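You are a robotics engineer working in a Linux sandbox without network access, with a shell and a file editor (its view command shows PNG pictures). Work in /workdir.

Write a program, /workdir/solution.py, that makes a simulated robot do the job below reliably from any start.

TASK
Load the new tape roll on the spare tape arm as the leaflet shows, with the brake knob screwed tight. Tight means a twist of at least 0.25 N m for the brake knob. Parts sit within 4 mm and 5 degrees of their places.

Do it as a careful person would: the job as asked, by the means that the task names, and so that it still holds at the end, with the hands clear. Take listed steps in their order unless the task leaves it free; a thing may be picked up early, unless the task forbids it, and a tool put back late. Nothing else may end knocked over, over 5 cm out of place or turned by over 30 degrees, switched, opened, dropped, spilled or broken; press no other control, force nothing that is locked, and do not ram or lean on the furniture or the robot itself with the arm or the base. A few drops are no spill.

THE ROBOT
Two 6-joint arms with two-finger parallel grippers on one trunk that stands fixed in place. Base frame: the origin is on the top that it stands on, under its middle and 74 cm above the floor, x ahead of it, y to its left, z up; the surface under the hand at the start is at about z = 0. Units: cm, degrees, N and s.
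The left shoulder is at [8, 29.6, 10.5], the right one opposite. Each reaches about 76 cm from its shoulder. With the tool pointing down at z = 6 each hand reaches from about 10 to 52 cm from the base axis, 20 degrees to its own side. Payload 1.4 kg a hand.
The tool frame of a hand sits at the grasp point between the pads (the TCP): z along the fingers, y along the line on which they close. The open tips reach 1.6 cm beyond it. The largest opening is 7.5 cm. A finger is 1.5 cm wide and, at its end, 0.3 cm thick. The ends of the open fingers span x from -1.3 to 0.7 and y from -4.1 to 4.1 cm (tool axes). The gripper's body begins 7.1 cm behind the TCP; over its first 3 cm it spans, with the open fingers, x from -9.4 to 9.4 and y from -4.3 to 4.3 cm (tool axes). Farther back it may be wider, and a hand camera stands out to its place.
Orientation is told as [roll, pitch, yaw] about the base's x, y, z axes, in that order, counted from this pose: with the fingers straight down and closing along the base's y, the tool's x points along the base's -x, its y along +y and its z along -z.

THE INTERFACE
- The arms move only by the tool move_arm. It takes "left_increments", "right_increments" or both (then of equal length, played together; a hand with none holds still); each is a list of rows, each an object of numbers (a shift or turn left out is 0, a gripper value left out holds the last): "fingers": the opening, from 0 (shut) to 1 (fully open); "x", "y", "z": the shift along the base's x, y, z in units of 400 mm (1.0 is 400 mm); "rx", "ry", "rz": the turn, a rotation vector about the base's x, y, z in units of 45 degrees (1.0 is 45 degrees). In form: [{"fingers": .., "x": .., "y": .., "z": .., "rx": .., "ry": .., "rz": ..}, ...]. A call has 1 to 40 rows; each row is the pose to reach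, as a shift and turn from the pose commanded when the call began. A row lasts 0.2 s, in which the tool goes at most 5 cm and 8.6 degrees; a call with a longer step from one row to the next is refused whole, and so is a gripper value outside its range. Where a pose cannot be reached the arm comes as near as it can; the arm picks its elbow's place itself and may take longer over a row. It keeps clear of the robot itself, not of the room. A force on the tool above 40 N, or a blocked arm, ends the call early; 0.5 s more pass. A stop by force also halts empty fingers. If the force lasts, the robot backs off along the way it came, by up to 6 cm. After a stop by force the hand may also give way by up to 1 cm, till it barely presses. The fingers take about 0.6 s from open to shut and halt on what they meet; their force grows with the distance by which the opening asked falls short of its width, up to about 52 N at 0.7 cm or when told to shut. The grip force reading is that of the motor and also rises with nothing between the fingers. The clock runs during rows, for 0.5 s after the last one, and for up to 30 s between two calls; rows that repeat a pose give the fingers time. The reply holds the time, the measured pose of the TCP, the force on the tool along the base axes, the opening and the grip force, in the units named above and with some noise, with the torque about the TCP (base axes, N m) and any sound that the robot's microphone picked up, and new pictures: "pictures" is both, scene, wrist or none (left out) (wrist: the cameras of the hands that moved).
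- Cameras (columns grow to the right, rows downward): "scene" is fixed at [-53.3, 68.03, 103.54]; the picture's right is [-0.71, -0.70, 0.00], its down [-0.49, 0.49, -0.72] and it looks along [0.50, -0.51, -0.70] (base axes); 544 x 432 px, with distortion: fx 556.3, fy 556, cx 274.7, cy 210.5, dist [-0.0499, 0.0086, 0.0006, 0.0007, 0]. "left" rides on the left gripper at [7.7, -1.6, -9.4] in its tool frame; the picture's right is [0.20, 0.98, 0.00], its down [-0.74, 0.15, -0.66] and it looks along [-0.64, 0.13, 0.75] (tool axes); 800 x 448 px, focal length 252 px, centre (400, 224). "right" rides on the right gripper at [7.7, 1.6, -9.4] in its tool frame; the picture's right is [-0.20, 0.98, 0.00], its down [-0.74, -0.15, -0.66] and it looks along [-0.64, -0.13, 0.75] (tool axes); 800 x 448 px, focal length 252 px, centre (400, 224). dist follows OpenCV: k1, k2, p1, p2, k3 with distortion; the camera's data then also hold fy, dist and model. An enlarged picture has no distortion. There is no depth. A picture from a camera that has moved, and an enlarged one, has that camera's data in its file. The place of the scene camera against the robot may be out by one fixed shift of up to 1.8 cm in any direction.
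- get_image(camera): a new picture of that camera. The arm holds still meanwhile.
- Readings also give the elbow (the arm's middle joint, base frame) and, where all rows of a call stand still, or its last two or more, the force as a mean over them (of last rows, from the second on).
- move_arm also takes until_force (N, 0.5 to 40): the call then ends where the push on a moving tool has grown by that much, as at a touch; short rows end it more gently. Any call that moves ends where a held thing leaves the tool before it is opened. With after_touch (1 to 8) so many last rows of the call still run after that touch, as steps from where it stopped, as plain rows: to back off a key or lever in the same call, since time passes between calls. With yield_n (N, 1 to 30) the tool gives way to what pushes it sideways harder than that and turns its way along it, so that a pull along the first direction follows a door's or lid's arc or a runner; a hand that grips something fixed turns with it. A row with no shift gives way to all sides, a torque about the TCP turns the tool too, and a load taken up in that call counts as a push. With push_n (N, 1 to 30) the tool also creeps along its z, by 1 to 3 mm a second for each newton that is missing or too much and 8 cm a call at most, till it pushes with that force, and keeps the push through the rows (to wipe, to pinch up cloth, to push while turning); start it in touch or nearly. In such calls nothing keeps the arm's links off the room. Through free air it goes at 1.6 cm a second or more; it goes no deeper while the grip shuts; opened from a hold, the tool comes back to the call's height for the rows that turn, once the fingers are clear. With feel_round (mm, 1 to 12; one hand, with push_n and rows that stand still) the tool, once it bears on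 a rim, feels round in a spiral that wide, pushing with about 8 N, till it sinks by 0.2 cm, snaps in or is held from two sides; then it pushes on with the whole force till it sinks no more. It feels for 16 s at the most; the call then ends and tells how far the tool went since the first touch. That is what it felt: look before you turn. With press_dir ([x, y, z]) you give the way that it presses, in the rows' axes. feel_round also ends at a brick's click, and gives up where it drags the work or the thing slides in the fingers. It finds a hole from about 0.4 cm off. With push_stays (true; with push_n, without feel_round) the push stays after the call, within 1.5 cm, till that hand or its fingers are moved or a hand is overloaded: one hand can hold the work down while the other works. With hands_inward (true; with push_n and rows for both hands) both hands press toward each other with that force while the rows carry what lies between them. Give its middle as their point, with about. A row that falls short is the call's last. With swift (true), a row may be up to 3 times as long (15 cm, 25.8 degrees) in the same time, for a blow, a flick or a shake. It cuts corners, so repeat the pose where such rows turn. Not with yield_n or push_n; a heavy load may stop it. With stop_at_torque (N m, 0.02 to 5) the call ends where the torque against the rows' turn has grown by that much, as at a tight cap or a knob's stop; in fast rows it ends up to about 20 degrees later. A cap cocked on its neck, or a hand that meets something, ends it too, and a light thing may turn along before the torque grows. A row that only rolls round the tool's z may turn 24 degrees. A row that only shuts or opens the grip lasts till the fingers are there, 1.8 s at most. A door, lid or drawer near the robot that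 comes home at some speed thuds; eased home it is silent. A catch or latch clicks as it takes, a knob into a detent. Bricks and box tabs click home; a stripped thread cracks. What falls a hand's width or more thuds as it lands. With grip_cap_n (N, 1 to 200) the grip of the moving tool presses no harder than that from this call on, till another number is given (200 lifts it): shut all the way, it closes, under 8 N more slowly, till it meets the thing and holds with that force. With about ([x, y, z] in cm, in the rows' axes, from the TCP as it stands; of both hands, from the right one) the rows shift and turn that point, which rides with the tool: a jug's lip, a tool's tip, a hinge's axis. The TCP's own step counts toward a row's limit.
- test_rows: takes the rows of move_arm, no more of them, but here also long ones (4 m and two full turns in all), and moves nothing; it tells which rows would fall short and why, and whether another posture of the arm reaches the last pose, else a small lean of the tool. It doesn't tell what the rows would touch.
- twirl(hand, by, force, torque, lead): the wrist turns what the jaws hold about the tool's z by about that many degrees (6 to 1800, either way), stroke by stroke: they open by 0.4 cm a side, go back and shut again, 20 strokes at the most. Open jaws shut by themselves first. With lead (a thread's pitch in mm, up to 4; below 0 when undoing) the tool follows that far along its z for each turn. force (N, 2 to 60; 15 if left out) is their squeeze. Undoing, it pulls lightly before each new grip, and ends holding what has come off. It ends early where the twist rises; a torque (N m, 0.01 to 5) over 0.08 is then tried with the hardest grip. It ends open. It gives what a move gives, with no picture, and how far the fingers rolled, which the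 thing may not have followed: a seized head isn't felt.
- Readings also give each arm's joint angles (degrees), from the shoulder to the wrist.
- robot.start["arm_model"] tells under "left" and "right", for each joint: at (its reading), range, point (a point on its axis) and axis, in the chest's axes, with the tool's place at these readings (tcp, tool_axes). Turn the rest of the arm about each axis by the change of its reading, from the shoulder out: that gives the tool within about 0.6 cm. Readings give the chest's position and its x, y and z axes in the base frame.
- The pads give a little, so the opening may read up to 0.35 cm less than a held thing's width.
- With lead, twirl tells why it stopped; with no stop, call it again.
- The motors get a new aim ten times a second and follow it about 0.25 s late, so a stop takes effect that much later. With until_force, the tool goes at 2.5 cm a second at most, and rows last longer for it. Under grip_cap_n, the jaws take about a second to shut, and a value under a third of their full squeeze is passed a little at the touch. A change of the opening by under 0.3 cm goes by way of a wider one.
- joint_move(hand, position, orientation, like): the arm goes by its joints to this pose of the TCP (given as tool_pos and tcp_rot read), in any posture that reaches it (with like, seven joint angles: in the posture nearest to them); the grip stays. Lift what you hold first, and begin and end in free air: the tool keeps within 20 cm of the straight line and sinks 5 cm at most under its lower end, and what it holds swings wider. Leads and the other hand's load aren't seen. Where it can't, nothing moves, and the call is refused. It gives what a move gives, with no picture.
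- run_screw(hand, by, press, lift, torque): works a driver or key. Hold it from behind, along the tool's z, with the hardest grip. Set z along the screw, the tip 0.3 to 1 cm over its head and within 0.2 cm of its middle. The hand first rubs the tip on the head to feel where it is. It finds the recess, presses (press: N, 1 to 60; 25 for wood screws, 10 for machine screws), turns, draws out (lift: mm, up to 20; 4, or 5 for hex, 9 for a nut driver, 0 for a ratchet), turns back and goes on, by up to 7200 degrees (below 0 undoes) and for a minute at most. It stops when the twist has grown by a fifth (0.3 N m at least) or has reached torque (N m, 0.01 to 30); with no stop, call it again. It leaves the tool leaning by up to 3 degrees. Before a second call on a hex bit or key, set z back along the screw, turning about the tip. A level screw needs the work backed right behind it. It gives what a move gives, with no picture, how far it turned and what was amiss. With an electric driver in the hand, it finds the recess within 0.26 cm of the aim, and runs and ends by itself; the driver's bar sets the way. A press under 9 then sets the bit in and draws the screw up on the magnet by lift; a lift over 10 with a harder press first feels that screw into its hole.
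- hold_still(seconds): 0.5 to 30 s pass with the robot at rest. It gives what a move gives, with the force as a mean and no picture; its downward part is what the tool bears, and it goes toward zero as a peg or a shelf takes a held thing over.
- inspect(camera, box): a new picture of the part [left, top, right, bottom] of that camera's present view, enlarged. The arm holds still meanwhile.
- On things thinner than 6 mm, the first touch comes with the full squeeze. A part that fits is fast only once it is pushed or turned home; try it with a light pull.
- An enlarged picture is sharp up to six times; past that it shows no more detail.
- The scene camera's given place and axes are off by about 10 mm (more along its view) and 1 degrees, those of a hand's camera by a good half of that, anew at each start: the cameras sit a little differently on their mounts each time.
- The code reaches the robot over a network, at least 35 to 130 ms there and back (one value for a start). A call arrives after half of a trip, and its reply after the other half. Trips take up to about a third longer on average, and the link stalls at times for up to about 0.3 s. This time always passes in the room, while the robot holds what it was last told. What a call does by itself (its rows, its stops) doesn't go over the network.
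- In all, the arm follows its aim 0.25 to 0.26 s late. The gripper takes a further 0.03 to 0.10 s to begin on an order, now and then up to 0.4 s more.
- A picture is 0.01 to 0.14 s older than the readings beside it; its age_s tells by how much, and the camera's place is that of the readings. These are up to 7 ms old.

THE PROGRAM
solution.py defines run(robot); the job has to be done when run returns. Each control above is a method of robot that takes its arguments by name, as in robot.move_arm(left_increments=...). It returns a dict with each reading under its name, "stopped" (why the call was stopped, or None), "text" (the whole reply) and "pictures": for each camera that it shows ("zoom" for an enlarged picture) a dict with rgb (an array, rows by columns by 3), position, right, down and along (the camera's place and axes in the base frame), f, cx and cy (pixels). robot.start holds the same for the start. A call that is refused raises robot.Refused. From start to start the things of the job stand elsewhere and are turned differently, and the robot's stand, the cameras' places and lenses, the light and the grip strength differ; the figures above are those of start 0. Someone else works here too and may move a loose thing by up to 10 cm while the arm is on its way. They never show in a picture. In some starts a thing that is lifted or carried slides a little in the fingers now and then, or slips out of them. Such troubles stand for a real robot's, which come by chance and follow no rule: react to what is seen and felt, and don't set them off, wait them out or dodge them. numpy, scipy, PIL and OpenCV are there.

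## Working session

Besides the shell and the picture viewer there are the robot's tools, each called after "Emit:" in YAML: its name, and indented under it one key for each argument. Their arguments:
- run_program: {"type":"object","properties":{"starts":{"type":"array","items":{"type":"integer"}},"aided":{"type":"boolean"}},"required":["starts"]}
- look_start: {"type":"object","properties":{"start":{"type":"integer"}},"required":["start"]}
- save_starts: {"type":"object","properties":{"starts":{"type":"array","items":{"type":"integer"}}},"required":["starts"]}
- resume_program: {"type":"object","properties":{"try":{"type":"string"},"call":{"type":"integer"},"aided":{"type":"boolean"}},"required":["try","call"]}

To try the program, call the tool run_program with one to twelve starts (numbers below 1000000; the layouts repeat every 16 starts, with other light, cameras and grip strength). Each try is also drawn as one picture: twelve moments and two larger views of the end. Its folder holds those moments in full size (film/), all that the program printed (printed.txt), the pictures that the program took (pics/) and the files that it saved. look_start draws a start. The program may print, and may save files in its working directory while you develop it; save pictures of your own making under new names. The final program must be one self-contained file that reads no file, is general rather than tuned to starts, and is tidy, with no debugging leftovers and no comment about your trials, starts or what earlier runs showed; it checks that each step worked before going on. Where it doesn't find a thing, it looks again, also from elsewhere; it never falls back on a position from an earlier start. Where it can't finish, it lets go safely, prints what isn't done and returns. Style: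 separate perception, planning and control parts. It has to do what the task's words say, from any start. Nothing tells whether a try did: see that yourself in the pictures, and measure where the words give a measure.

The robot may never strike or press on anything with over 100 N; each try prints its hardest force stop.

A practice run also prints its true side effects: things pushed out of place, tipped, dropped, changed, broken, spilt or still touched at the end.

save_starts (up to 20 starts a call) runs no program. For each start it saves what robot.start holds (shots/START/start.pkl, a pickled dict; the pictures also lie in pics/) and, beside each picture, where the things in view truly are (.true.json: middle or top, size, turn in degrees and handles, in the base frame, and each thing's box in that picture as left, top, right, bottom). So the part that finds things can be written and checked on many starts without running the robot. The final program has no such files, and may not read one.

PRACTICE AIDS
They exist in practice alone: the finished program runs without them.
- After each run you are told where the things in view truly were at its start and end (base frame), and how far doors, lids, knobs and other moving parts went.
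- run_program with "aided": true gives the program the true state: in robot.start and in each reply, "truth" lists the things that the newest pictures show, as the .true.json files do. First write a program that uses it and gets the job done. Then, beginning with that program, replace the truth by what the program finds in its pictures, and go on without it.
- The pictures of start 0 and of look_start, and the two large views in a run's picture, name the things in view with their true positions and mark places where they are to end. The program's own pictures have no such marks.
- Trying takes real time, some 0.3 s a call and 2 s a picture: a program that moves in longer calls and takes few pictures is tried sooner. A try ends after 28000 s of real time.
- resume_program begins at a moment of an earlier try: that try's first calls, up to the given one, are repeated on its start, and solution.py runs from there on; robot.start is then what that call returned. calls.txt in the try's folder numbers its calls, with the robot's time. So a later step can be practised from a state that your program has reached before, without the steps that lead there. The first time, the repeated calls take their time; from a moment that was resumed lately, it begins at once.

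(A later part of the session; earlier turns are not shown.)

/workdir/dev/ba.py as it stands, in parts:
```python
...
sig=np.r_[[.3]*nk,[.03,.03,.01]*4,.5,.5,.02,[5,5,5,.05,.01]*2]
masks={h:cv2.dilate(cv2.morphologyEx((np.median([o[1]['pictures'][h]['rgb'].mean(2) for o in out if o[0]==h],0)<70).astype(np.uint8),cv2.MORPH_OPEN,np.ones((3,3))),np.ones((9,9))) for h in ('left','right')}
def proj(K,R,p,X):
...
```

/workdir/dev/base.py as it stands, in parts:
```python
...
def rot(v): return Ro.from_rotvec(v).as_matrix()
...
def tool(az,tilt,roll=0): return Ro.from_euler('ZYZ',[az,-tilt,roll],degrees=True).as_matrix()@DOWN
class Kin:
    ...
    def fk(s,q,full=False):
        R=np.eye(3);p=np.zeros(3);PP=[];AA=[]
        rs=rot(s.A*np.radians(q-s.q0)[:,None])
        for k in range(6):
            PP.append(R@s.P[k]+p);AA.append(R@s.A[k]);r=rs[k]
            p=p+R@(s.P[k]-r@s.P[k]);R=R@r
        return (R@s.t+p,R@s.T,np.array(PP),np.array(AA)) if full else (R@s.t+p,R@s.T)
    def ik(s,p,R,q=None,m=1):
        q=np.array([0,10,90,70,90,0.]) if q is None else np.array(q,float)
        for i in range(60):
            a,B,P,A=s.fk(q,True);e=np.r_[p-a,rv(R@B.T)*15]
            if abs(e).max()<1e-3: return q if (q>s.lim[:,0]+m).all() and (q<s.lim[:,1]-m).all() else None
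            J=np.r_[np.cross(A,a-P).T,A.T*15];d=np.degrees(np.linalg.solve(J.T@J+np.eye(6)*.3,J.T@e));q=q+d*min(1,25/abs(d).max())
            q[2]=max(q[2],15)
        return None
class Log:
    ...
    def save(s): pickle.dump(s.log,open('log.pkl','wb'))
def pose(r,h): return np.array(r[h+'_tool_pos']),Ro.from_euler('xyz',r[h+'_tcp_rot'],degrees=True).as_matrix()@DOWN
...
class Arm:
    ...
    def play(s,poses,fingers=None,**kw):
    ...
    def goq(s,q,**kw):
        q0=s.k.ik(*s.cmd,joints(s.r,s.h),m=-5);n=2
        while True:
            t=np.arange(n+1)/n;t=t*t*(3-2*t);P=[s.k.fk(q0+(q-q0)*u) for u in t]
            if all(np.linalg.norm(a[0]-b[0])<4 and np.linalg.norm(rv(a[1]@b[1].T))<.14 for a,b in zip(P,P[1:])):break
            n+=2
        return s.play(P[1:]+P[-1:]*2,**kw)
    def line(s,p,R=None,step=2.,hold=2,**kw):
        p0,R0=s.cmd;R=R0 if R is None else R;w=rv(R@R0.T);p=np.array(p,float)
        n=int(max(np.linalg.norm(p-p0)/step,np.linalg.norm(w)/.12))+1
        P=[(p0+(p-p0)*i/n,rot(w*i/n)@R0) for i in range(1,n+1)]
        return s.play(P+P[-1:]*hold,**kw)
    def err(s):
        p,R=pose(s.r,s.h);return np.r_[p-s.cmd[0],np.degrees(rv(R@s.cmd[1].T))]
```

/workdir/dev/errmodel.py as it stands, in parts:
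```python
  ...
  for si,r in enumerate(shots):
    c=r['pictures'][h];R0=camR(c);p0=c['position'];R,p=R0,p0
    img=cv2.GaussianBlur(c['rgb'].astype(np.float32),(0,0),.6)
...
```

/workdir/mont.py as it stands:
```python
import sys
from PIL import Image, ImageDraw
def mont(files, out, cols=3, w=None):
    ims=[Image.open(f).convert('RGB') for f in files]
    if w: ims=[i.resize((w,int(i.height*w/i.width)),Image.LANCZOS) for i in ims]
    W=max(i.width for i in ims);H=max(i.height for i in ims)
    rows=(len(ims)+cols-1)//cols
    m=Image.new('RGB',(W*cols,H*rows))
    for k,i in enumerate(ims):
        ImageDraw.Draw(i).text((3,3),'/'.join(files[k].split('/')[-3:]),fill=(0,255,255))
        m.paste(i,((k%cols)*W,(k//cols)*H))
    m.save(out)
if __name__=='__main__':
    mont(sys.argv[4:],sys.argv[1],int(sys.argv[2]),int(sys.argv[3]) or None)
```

View /workdir/tmp/a.png

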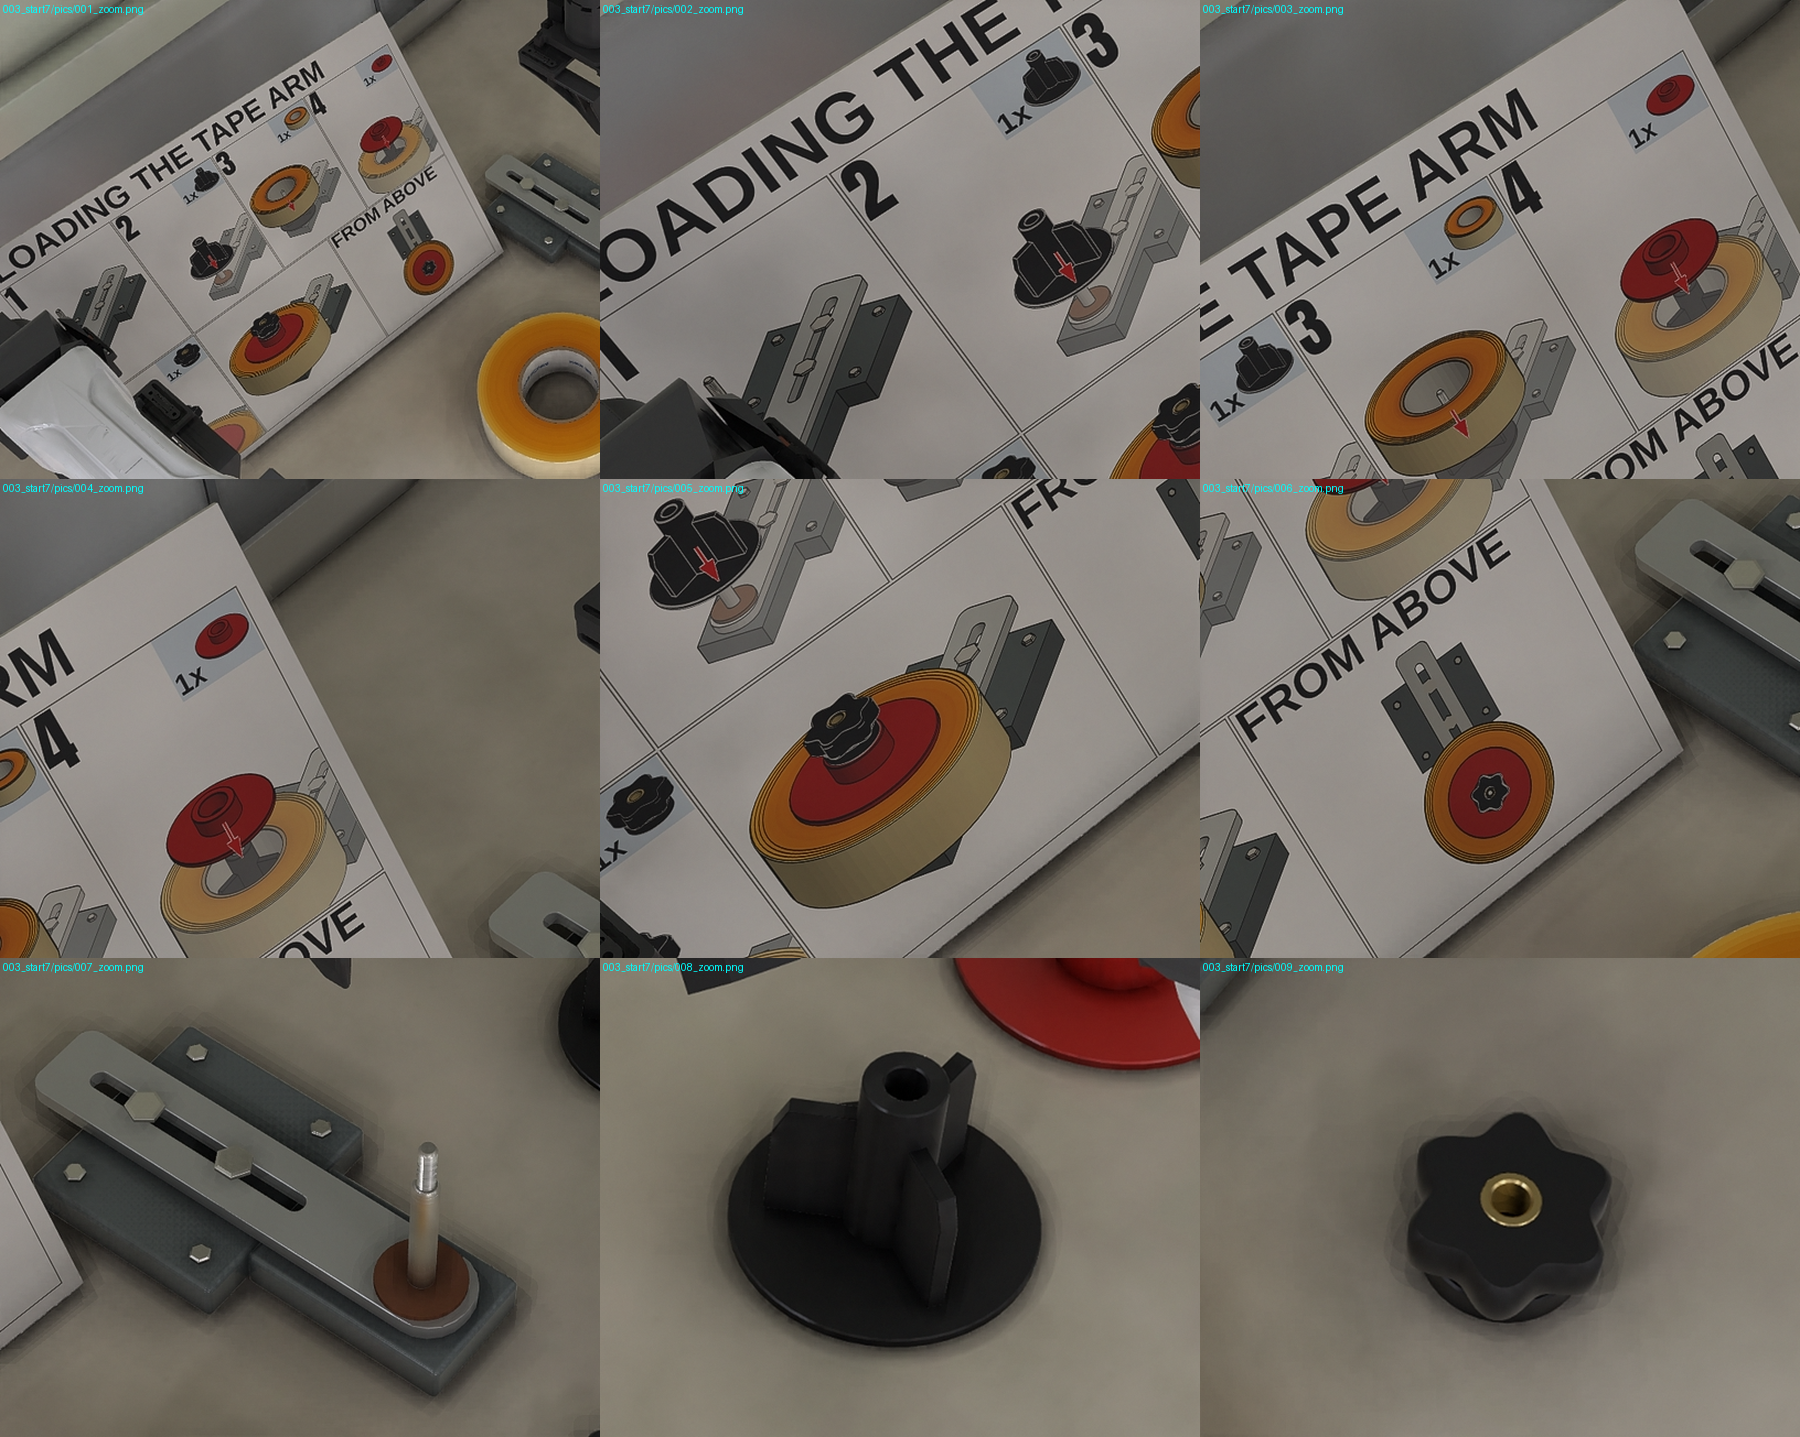

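```bash
cd /workdir; cat dev/errfit2.py; cat tmp/e4.txt; cat > solution.py <<'EOF'
import sys;sys.path.insert(0,'/workdir/dev')
from base import *
def run(robot):
    robot=Log(robot)
    try: go(robot)
    finally: robot.save()
def zoom(robot,a,X,w):
    c=robot.get_image(camera=a.h)['pictures'][a.h]
    Y=np.array([c['right'],c['down'],c['along']])@(X-c['position']);u=400+c['f']*Y[0]/Y[2];v=224+c['f']*Y[1]/Y[2]
    b=[max(0,u-w),max(0,v-w*.56),min(800,u+w),min(448,v+w*.56)]
    return robot.inspect(camera=a.h,box=[int(x) for x in b])
def go(robot):
    A={h:Arm(robot,h) for h in ('left','right')}
    park=np.array([-20,-25,85,80,90,0.])
    for h,a in A.items():
        a.line(a.cmd[0]+[-6,0,8],tool(0,15));a.goq(park)
    a=A['right'];b=A['left'];q0=np.array([50,8,78,76,90,0.]);a.goq(q0)
    rng=np.random.default_rng(0)
    for name,amp,n,rep in (('none',0,1,1),('d1',1.6,8,1),('d2',1.6,8,2),('d3',1.2,16,1),('d4',1.2,16,2)):
        E=[]
        for k in range(5):
            a.goq(q0+rng.uniform(-4,4,6));a.goq(q0)
            if amp: a.play([a.k.fk(q0+d) for d in np.repeat([amp*(-1)**i*(1-i/n)*np.array([.6,1,1,1,.8,.7]) for i in range(n+1)],rep,0)])
            e=a.k.ik(*pose(a.r,'right'),q0)-q0;E.append(np.r_[e,a.err()[:3]])
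        print(name,np.mean(E,0),np.std(E,0))
    a.goq(np.array([0,-5,68,83,52,112.]))
    for f in (1,.6,.3,0):
        a.play([a.cmd]*5,fingers=f,pictures='wrist');print(a.r['right_finger_gap'],a.r['right_grip_force'])
        r=robot.inspect(camera='right',box=[280,140,520,274])
    print({k:(v if k!='rgb' else v.shape) for k,v in r['pictures']['zoom'].items()},r['text'])
    for box in ([300,140,400,274],[380.5,200.2,420,230],[-30,-20,100,50]):
        try: r=robot.inspect(camera='right',box=box);print({k:(v if k!='rgb' else v.shape) for k,v in r['pictures']['zoom'].items() if k in('rgb','f','cx','cy','along')},r['text'])
        except robot.Refused as e: print(e)
    a.play([a.cmd]*4,fingers=1)
    b.goq(b.k.ik(np.array([18,17,22.]),tool(-60,35)))
    for roll in (0,-50,-100,50,100):
        a.goq(a.k.ik(np.array([27,-5,21.]),tool(50,20,roll)))
        zoom(robot,b,a.cmd[0]-a.cmd[1][:,2]*6,170)
EOF
```

```text
from base import *
import sys,os;ALT=int(os.environ['ALT'])
for run in sys.argv[1:]:
  out=pickle.load(open(f'../tmp/em_{run}.pkl','rb'));log=pickle.load(open(f'../runs/{run}/log.pkl','rb'));start=log[0][2]
  for h in ('left','right'):
    k=Kin(start,h);O=[o for o in out if o[0]==h and o[7]>.8]
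    rows=[];prev=None
    for _,r,R,p,R0,p0,cov,_ in O:
        q=joints(r,h);t,T,P,A=k.fk(q,True)
        if ALT: tt,TT=pose(r,h);p0=tt+TT@[7.72,1.65*(1 if h=='right' else -1),-9.35]
        J=np.r_[A.T,np.cross(A,p0-P).T]*np.pi/180
        F={}
        F['off']=J,[2]*6
        F['mount']=np.block([[T*np.pi/180,0*T],[0*T,T]]),[1]*3+[.5]*3
        F['base']=np.r_[np.eye(3)[:,:2],np.cross(np.eye(3)[:2],p0-[6,P[0][1],0]).T]*np.pi/180,[1,1]
        F['shift']=np.r_[np.zeros((3,3)),np.eye(3)],[2]*3
        F['len']=np.r_[np.zeros((3,3)),np.array([P[2]-P[1],P[3]-P[2],P[4]-P[3]]).T/100],[2]*3
        ms=[(1.4,(P[1]+P[2])/2,2),(1.0,(P[2]+P[3])/2,3),(.45,(P[3]+P[4])/2,4),(.4,P[5],5),(.75,t+T@[-3,0,-9],6)]
        tau=np.array([sum(np.cross(c-P[j],[0,0,-9.81*m])@A[j]/100 for m,c,l in ms if l>j) for j in range(6)])
        sg=np.sign(q-prev)*(abs(q-prev)>1) if prev is not None else 0*q;prev=q
        F['flex']=(J*tau)[:,1:],[.3,.3,1,1,1];F['dir']=J*sg,[1]*6;F['sign']=(J*np.tanh(tau/.05))[:,1:],[1]*5
        F['gain']=J*np.radians(q-[0,0,90,80,90,0]),[1]*6
        F['skew']=np.array([np.r_[w,np.cross(w,p0-P[j])] for j,u in ((1,A[0]),(2,P[2]-P[1]),(3,P[3]-P[2]),(4,A[3]),(5,A[4])) for w in [np.cross(A[j],u)/np.linalg.norm(u)]]).T*np.pi/180,[1]*5
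        rows.append((np.r_[rv(R@R0.T),p-p0],np.linalg.cholesky(np.linalg.inv(cov/9+np.diag([3e-4]*3+[.01]*3)**2)).T,F,q))
    for name in ('off mount shift base flex dir',):
        ks=name.split();fn=lambda F:np.hstack([F[k][0] for k in ks]);sig=np.concatenate([F[k][1] for k in ks])*1.
        H=np.vstack([r[1]@fn(r[2]) for r in rows]);y=np.concatenate([r[1]@r[0] for r in rows]);w=np.ones(len(y))
        for it in range(8):
            x=np.linalg.solve(H.T@(H*w[:,None])/4+np.diag(sig**-2.),H.T@(w*y)/4);e=y-H@x;w=1/(1+(e/4)**2)
        E=np.array([r[0]-fn(r[2])@x for r in rows]);E[:,:3]*=57.3
        print(run,h,name,'chi',np.sqrt(np.mean(e**2)).round(2),np.median(abs(e)).round(2),'rms',E.std(0));print('    ',*[v.round(2) for v in np.split(x,np.cumsum([len(F[k][1]) for k in ks]))])
3 0.4560139064977799 [251.95  400.159 223.578   0.001   0.999 252.219 399.928 223.817   0.001   0.999] [30.985 -0.034  0.002]
3 0.38858774544981617 [251.642 399.876 223.643   0.001   0.999 251.905 399.684 224.28    0.      0.998] [31.005 -0.038  0.002]
2.5 0.35210925006928545 [251.509 399.774 223.522   0.001   0.999 251.201 399.491 224.173  -0.      0.998] [31.013 -0.039  0.002]
2 0.3230631282553077 [251.473 399.778 223.443   0.      0.999 250.823 399.441 223.895  -0.001   0.999] [31.016 -0.04   0.002]
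2 0.30793537056694426 [251.517 399.812 223.44    0.      1.    250.897 399.497 223.91   -0.001   0.999] [31.017 -0.04   0.002]
2 0.3023660731812318 [251.456 399.83  223.432   0.001   1.    250.995 399.589 223.913  -0.001   0.999] [31.015 -0.042  0.002]
1.5 0.2905604342619578 [251.315 399.897 223.416   0.      1.    250.88  399.582 223.97   -0.001   0.999] [31.017 -0.044  0.002]
1.5 0.27994283363223077 [251.248 399.928 223.398   0.      1.    250.78  399.585 223.965  -0.001   0.999] [31.018 -0.044  0.002]
1.5 0.2780596266190211 [251.214 399.946 223.402   0.      1.    250.717 399.599 223.958  -0.001   0.999] [31.019 -0.045  0.002]
{'hf_r': 4.82, 'hf_h': 0.05, 'ht_r': 1.29, 'hb_r': 0.61, 'ht_h': 6.44, 'df_r': 5.21, 'df_h': 0.15, 'db_r': 2.1, 'dh_r': 1.33, 'db_h': 1.85, 'ro_r': 8.09, 'ri_r': 3.8, 'ro_h': 4.67, 'kb_r': 1.9, 'k_h': 2.19, 'k_r': 1.99, 'k_a': -0.25, 'ki_r': 0.72, 'w_r': 2.01, 'w_h': 2.85, 'b_h': 2.71, 's_r': 0.59, 's_h': 9.81, 't_r': 0.4, 't_h': 11.99, 'bar_w': 2.14, 'bar_l': 20.0, 'blk_h': 1.74, 'n_w': 2.92, 'n_f': 2.74, 'p_w': 5.4, 'p_0': 8.34, 'p_1': 16.95}
[-0.007  0.001  0.    -0.002  0.014  0.    -0.022  0.009 -0.     0.031 -0.025  0.001  0.019 -0.045  0.002]
```

Emit:
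run_program:
  starts: [4]
  aided: true

```text
start 4: the program crashed; ended at 30 s after 18 calls; force stops 0; side effects: none; picture: runs/007_start4/film.png
truly, at the start (base frame, cm): ribbed roll hub middle [33.3, 15.6, 3.3], turned 15.0 degrees; new sealer tape roll middle [34.4, 36.2, 2.4], turned 37.0 degrees; keeper disc middle [18.8, -18.5, 1.0], turned -4.0 degrees; brake knob middle [27.7, -6.9, 1.2], turned -25.0 degrees; leaflet middle [62.5, 18.9, 13.3], turned -93.0 degrees
truly, at the end (base frame, cm): ribbed roll hub middle [33.3, 15.6, 3.3], turned 15.0 degrees; new sealer tape roll middle [34.4, 36.2, 2.4], turned 37.0 degrees; keeper disc middle [18.8, -18.5, 1.0], turned -4.0 degrees; brake knob middle [27.7, -6.9, 1.2], turned -25.0 degrees; leaflet middle [62.5, 18.9, 13.3], turned -93.0 degrees
none [ 0.1  -0.1  -0.07  0.03  0.39  0.07  0.03 -0.04  0.09] [0.37 0.54 0.28 0.58 0.18 0.34 0.26 0.19 0.39]
Traceback (most recent call last):
  File "solution.py", line 5, in run
    try: go(robot)
         ~~^^^^^^^
  File "solution.py", line 23, in go
    if amp: a.play([a.k.fk(q0+d) for d in np.repeat([amp*(-1)**i*(1-i/n)*np.array([.6,1,1,1,.8,.7]) for i in range(n+1)],rep,0)])
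            ~~~~~~^^^^^^^^^^^^^^^^^^^^^^^^^^^^^^^^^^^^^^^^^^^^^^^^^^^^^^^^^^^^^^^^^^^^^^^^^^^^^^^^^^^^^^^^^^^^^^^^^^^^^^^^^^^^^^^
  File "/workdir/dev/base.py", line 49, in play
    s.r=s.robot.move_arm(**{s.h+'_increments':rows},**kw);s.cmd=(p,R)
        ~~~~~~~~~~~~~~~~^^^^^^^^^^^^^^^^^^^^^^^^^^^^^^^^^
  File "/workdir/dev/base.py", line 33, in f
    r=getattr(s.r,n)(**k);s.log.append((n,k,r));return r
Refused: row 2 steps farther than a row can; nothing moved
```

```bash
cd /workdir; sed -i 's/np.array(\[.6,1,1,1,.8,.7\])/np.array([.6,1,-1,1,.8,.7])/' solution.py
```

```text
(no output)
```

Emit:
run_program:
  starts: [4]
  aided: true

```text
start 4: the program ran to its end; ended at 220 s after 104 calls; force stops 0; side effects: none; picture: runs/008_start4/film.png
truly, at the start (base frame, cm): ribbed roll hub middle [33.3, 15.6, 3.3], turned 15.0 degrees; new sealer tape roll middle [34.4, 36.2, 2.4], turned 37.0 degrees; keeper disc middle [18.8, -18.5, 1.0], turned -4.0 degrees; brake knob middle [27.7, -6.9, 1.2], turned -25.0 degrees; leaflet middle [62.5, 18.9, 13.3], turned -93.0 degrees
truly, at the end (base frame, cm): ribbed roll hub middle [33.3, 15.6, 3.3], turned 15.0 degrees; new sealer tape roll middle [34.4, 36.2, 2.4], turned 37.0 degrees; keeper disc middle [18.8, -18.5, 1.0], turned -4.0 degrees; brake knob middle [27.7, -6.9, 1.2], turned -25.0 degrees; leaflet middle [62.5, 18.9, 13.3], turned -93.0 degrees
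none [ 0.12 -0.11  0.    0.02  0.42  0.04  0.02 -0.06  0.06] [0.32 0.71 0.24 0.73 0.12 0.34 0.25 0.22 0.44]
d1 [ 0.05  0.18  0.   -0.03  0.09 -0.02  0.02  0.03 -0.1 ] [0.06 0.11 0.12 0.15 0.06 0.07 0.04 0.04 0.04]
d2 [ 0.08  0.11  0.05  0.1   0.12  0.06 -0.04 -0.02 -0.09] [0.05 0.24 0.38 0.3  0.11 0.06 0.02 0.06 0.07]
d3 [-0.04  0.26 -0.11  0.22 -0.01 -0.09  0.01 -0.03 -0.1 ] [0.09 0.09 0.17 0.07 0.05 0.08 0.03 0.07 0.04]
d4 [-0.03  0.24 -0.    0.12  0.05 -0.01  0.02 -0.03 -0.14] [0.02 0.08 0.14 0.09 0.06 0.05 0.03 0.03 0.04]
7.51 0.1
4.5 0.0
2.2 0.0
0.0 43.7
{'position': array([ 33.91, -16.93,  50.87]), 'right': array([ 0.88, -0.43,  0.18]), 'down': array([-0.42, -0.9 , -0.12]), 'along': array([ 0.21,  0.03, -0.98]), 'f': 838.5, 'cx': 400.0, 'cy': 280.7, 'age_s': 0.03, 'rgb': (448, 800, 3)} 3.33 times; it has an f, cx and cy of its own
{'along': array([ 0.21,  0.03, -0.98]), 'f': 841.1, 'cx': 567.2, 'cy': 280.8, 'rgb': (448, 800, 3)} 3.34 times; it has an f, cx and cy of its own
{'along': array([ 0.21,  0.03, -0.98]), 'f': 3781.9, 'cx': 396.2, 'cy': 357.8, 'rgb': (448, 800, 3)} 15.03 times; it has an f, cx and cy of its own
-30 is not a number from 0 to 800
```

```bash
cd /workdir; ls runs/008_start4/pics/*.png; python mont.py tmp/a.png 2 0 $(ls runs/008_start4/pics/*zoom.png | sed -n '1,4p'); python mont.py tmp/b.png 2 0 $(ls runs/008_start4/pics/*zoom.png | tail -5) $(ls runs/008_start4/pics/*_right.png | sed -n 2p)
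```

```text
runs/008_start4/pics/000_left.png
runs/008_start4/pics/000_right.png
runs/008_start4/pics/000_scene.png
runs/008_start4/pics/102_right.png
runs/008_start4/pics/103_zoom.png
runs/008_start4/pics/104_right.png
runs/008_start4/pics/106_zoom.png
runs/008_start4/pics/107_right.png
runs/008_start4/pics/108_zoom.png
runs/008_start4/pics/109_right.png
runs/008_start4/pics/110_zoom.png
runs/008_start4/pics/111_zoom.png
runs/008_start4/pics/112_zoom.png
runs/008_start4/pics/117_left.png
runs/008_start4/pics/118_zoom.png
runs/008_start4/pics/120_left.png
runs/008_start4/pics/122_zoom.png
runs/008_start4/pics/124_left.png
runs/008_start4/pics/125_zoom.png
runs/008_start4/pics/127_left.png
runs/008_start4/pics/128_zoom.png
runs/008_start4/pics/131_left.png
runs/008_start4/pics/132_zoom.png
```

View /workdir/tmp/a.png

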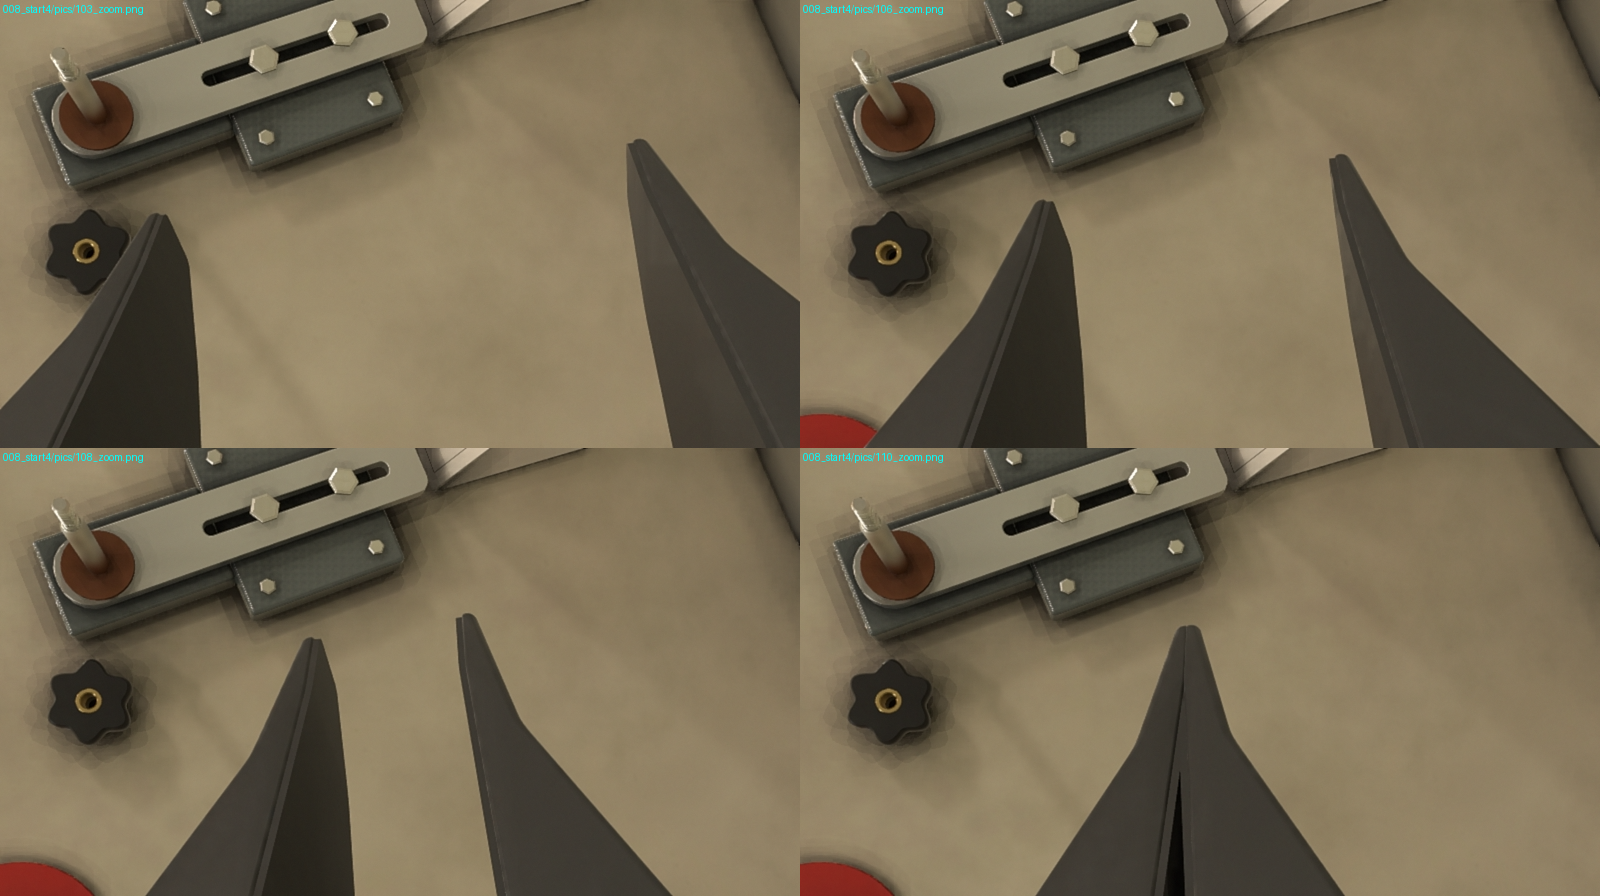

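View /workdir/tmp/b.png

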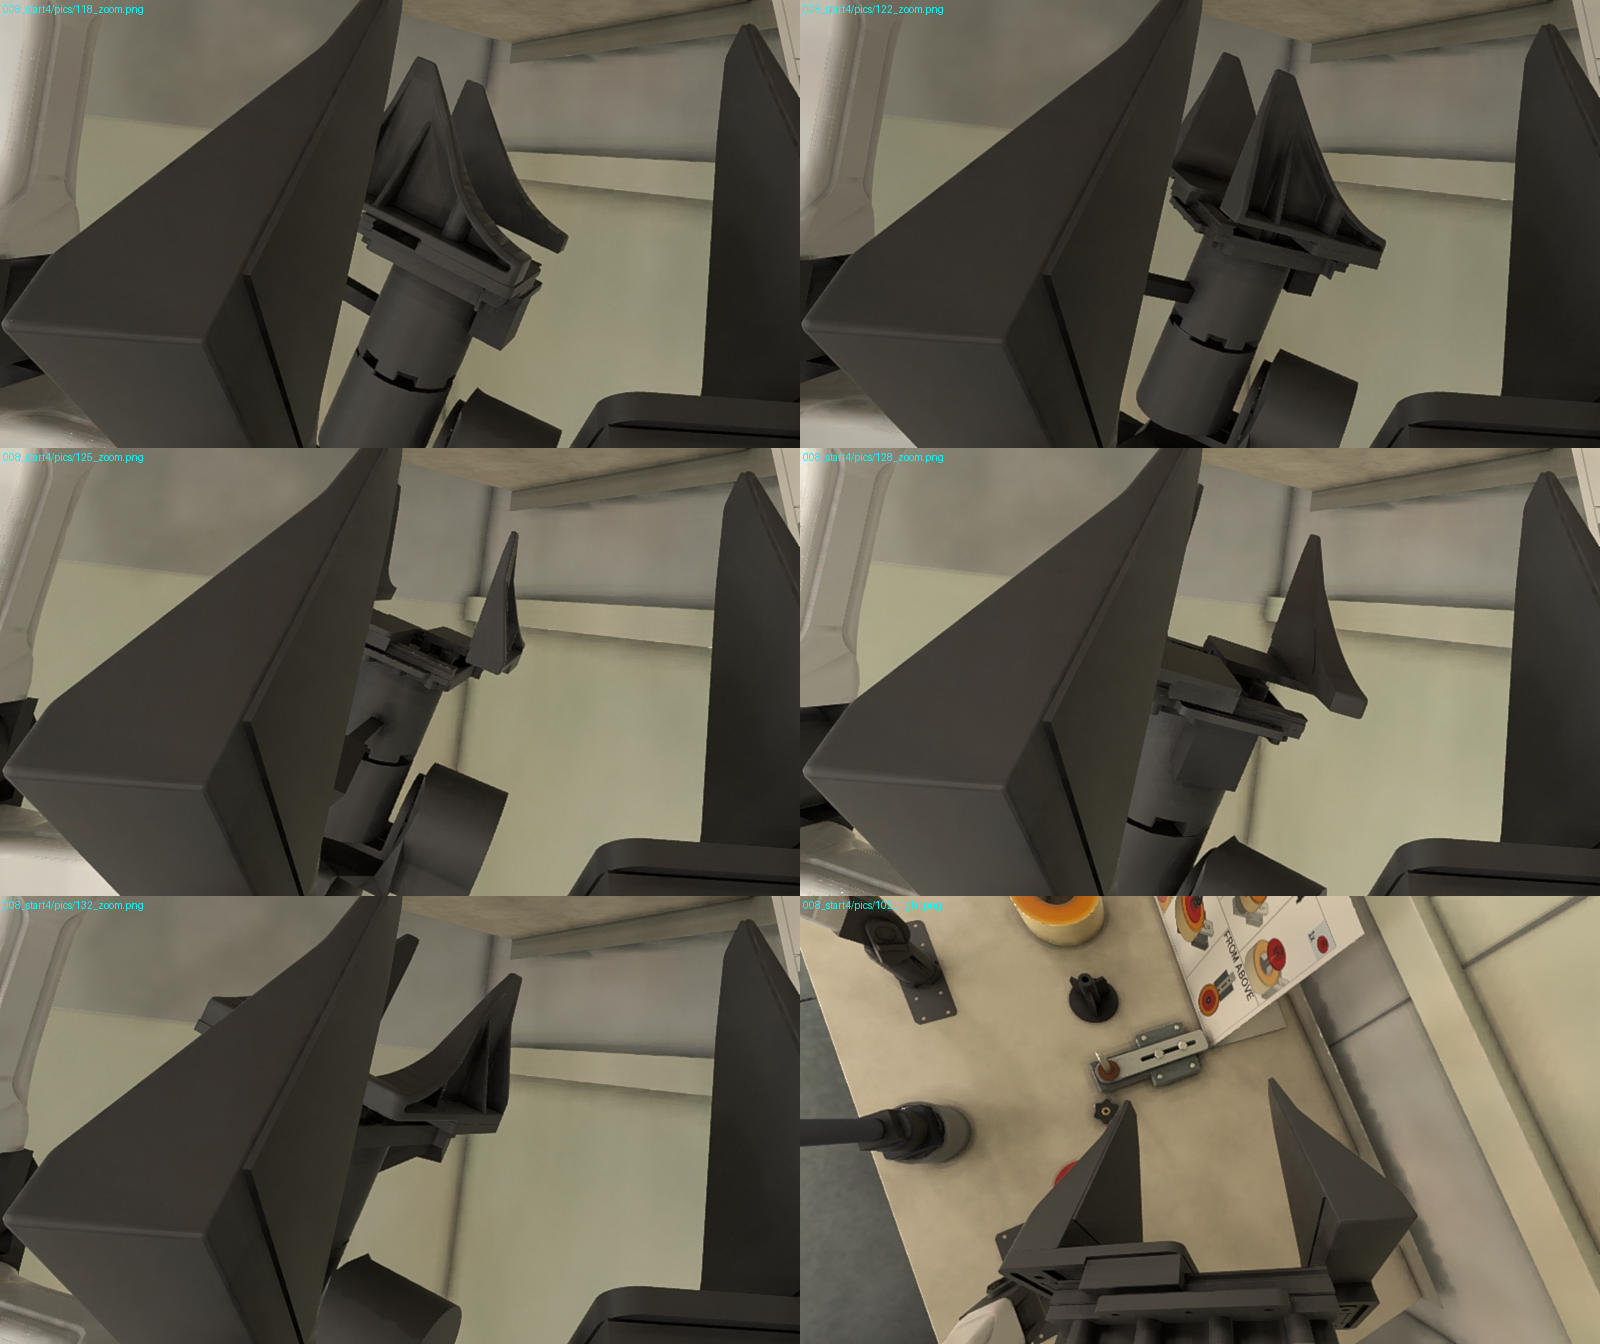

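```bash
cd /workdir; python - <<'EOF'
from PIL import Image,ImageDraw
import numpy as np
ims=[Image.open(f'runs/008_start4/pics/{n}_right.png').convert('RGB') for n in ('102','109')]
m=Image.new('RGB',(1500,1800))
for k,i in enumerate(ims):
    c=i.crop((150,148,650,448)).point(lambda v:min(255,int(255*(v/255)**.6))).resize((1500,900),Image.BICUBIC);d=ImageDraw.Draw(c)
    for x in range(150,650,50): d.line([(x-150)*3,0,(x-150)*3,12],fill='cyan');d.text(((x-150)*3+2,12),str(x),fill='cyan')
    for y in range(150,448,50): d.line([0,(y-148)*3,12,(y-148)*3],fill='cyan');d.text((14,(y-148)*3),str(y),fill='cyan')
    m.paste(c,(0,900*k))
m.save('tmp/a.png')
EOF
```

```text
(no output)
```

View /workdir/tmp/a.png

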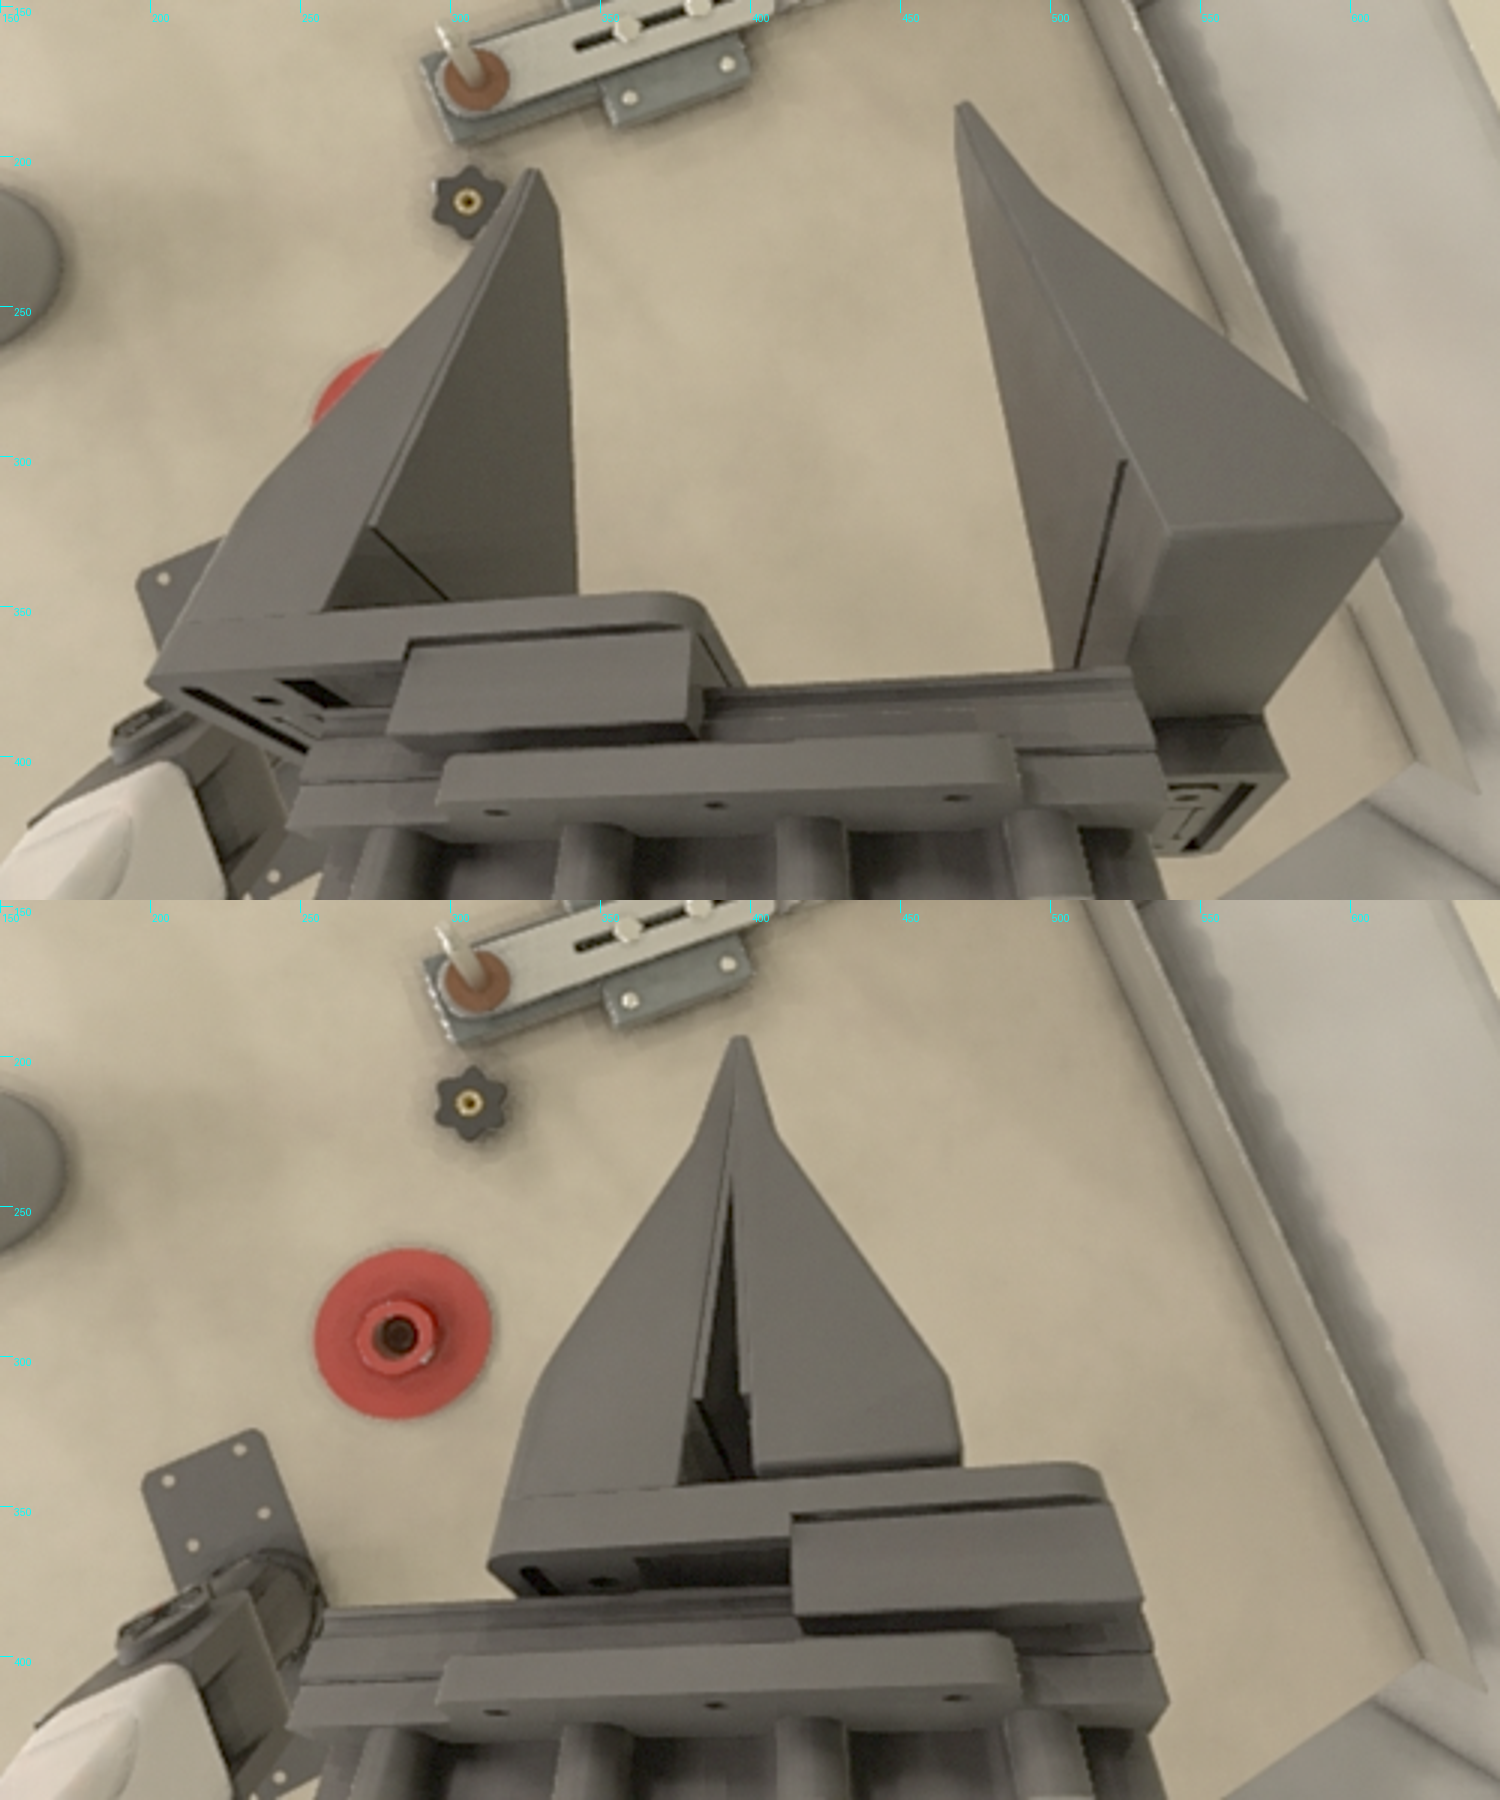

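```bash
cd /workdir/dev; cat > fing.py <<'EOF'
from base import *
import cv2
from scipy.ndimage import map_coordinates
def mount(h):
    s=1 if h=='right' else -1
    R=np.array([[-.203*s,-.7389,-.6425],[.9792,-.1531*s,-.1333*s],[0,-.6562,.7546]]);u,_,v=np.linalg.svd(R)
    return np.array([7.73,1.6*s,-9.35]),u@v
def pr(c,p,R,X):
    Y=(np.atleast_2d(X)-p)@R;return np.c_[c['cx']+c['f']*Y[:,0]/Y[:,2],c['cy']+c['f']*Y[:,1]/Y[:,2]]
c=dict(f=251.6,cx=400,cy=224)
obs={'tip':[(-1,7.5,535,170),(1,7.5,958,103),(1,0,738,137)],'far':[(-1,7.5,560,215),(1,7.5,956,150)],
'kink':[(-1,7.5,463,268),(1,7.5,1048,200),(-1,0,694,240),(1,0,778,235)],'sh':[(-1,7.5,245,508),(1,7.5,1352,440),(-1,0,535,485),(1,0,948,480)],
'bo':[(-1,7.5,185,625),(1,7.5,1402,515),(-1,0,508,600),(1,0,962,555)],'pc':[(-1,7.5,372,527),(1,7.5,1125,460),(-1,0,697,498),(1,0,745,492)],
'carr_out':[(-1,7.5,147,683),(-1,0,487,665)],'carr_in':[(-1,7.5,695,600),(-1,0,1097,570)]}
p,R=mount('right')
def res(x):
    r=[x[:3]/.01,x[3:6]/.45]
    for k,o in enumerate(obs.values()):
        X=x[6+3*k:9+3*k]
        for s,g,u,v in o: r.append(pr(c,p+x[3:6],rot(x[:3])@R,[X[0],s*(X[1]+g/2),X[2]])[0]-[u/3+150,v/3+148])
    r.append([x[7]/.02,x[10]/.02]);return np.concatenate(r)
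if __name__=='__main__':
    z=least_squares(res,np.zeros(6+3*len(obs)));print(z.x[:6],z.cost)
    for k,n in enumerate(obs):print(n,z.x[6+3*k:9+3*k])
    P=p+z.x[3:6];Q=rot(z.x[:3])@R
    for s,u,v in [(-1,564,260),(-1,568,320),(-1,573,450),(-1,578,595),(1,975,295),(1,1010,470),(1,1052,665)]:
        d=Q@[(u/3+150-400)/251.6,(v/3+148-224)/251.6,1];print(P+d*(s*3.75-P[1])/d[1])
EOF
python fing.py
```

```text
[ 0.02 -0.   -0.01  0.    0.14  0.  ] 108.35222004896264
tip [ 0.6  -0.02  1.39]
far [-0.59 -0.01  1.61]
kink [ 0.55  0.61 -1.12]
sh [ 0.33  2.37 -4.95]
bo [ 0.5   2.28 -6.04]
pc [ 0.72  0.23 -5.3 ]
carr_out [ 0.46  2.31 -6.71]
carr_in [ 0.42 -3.44 -6.2 ]
[-1.16 -3.75  0.84]
[-1.87 -3.75 -0.03]
[-3.2  -3.75 -1.92]
[-4.55 -3.75 -3.88]
[-3.27  3.75  0.67]
[-4.6   3.75 -2.23]
[-5.52  3.75 -5.  ]
```

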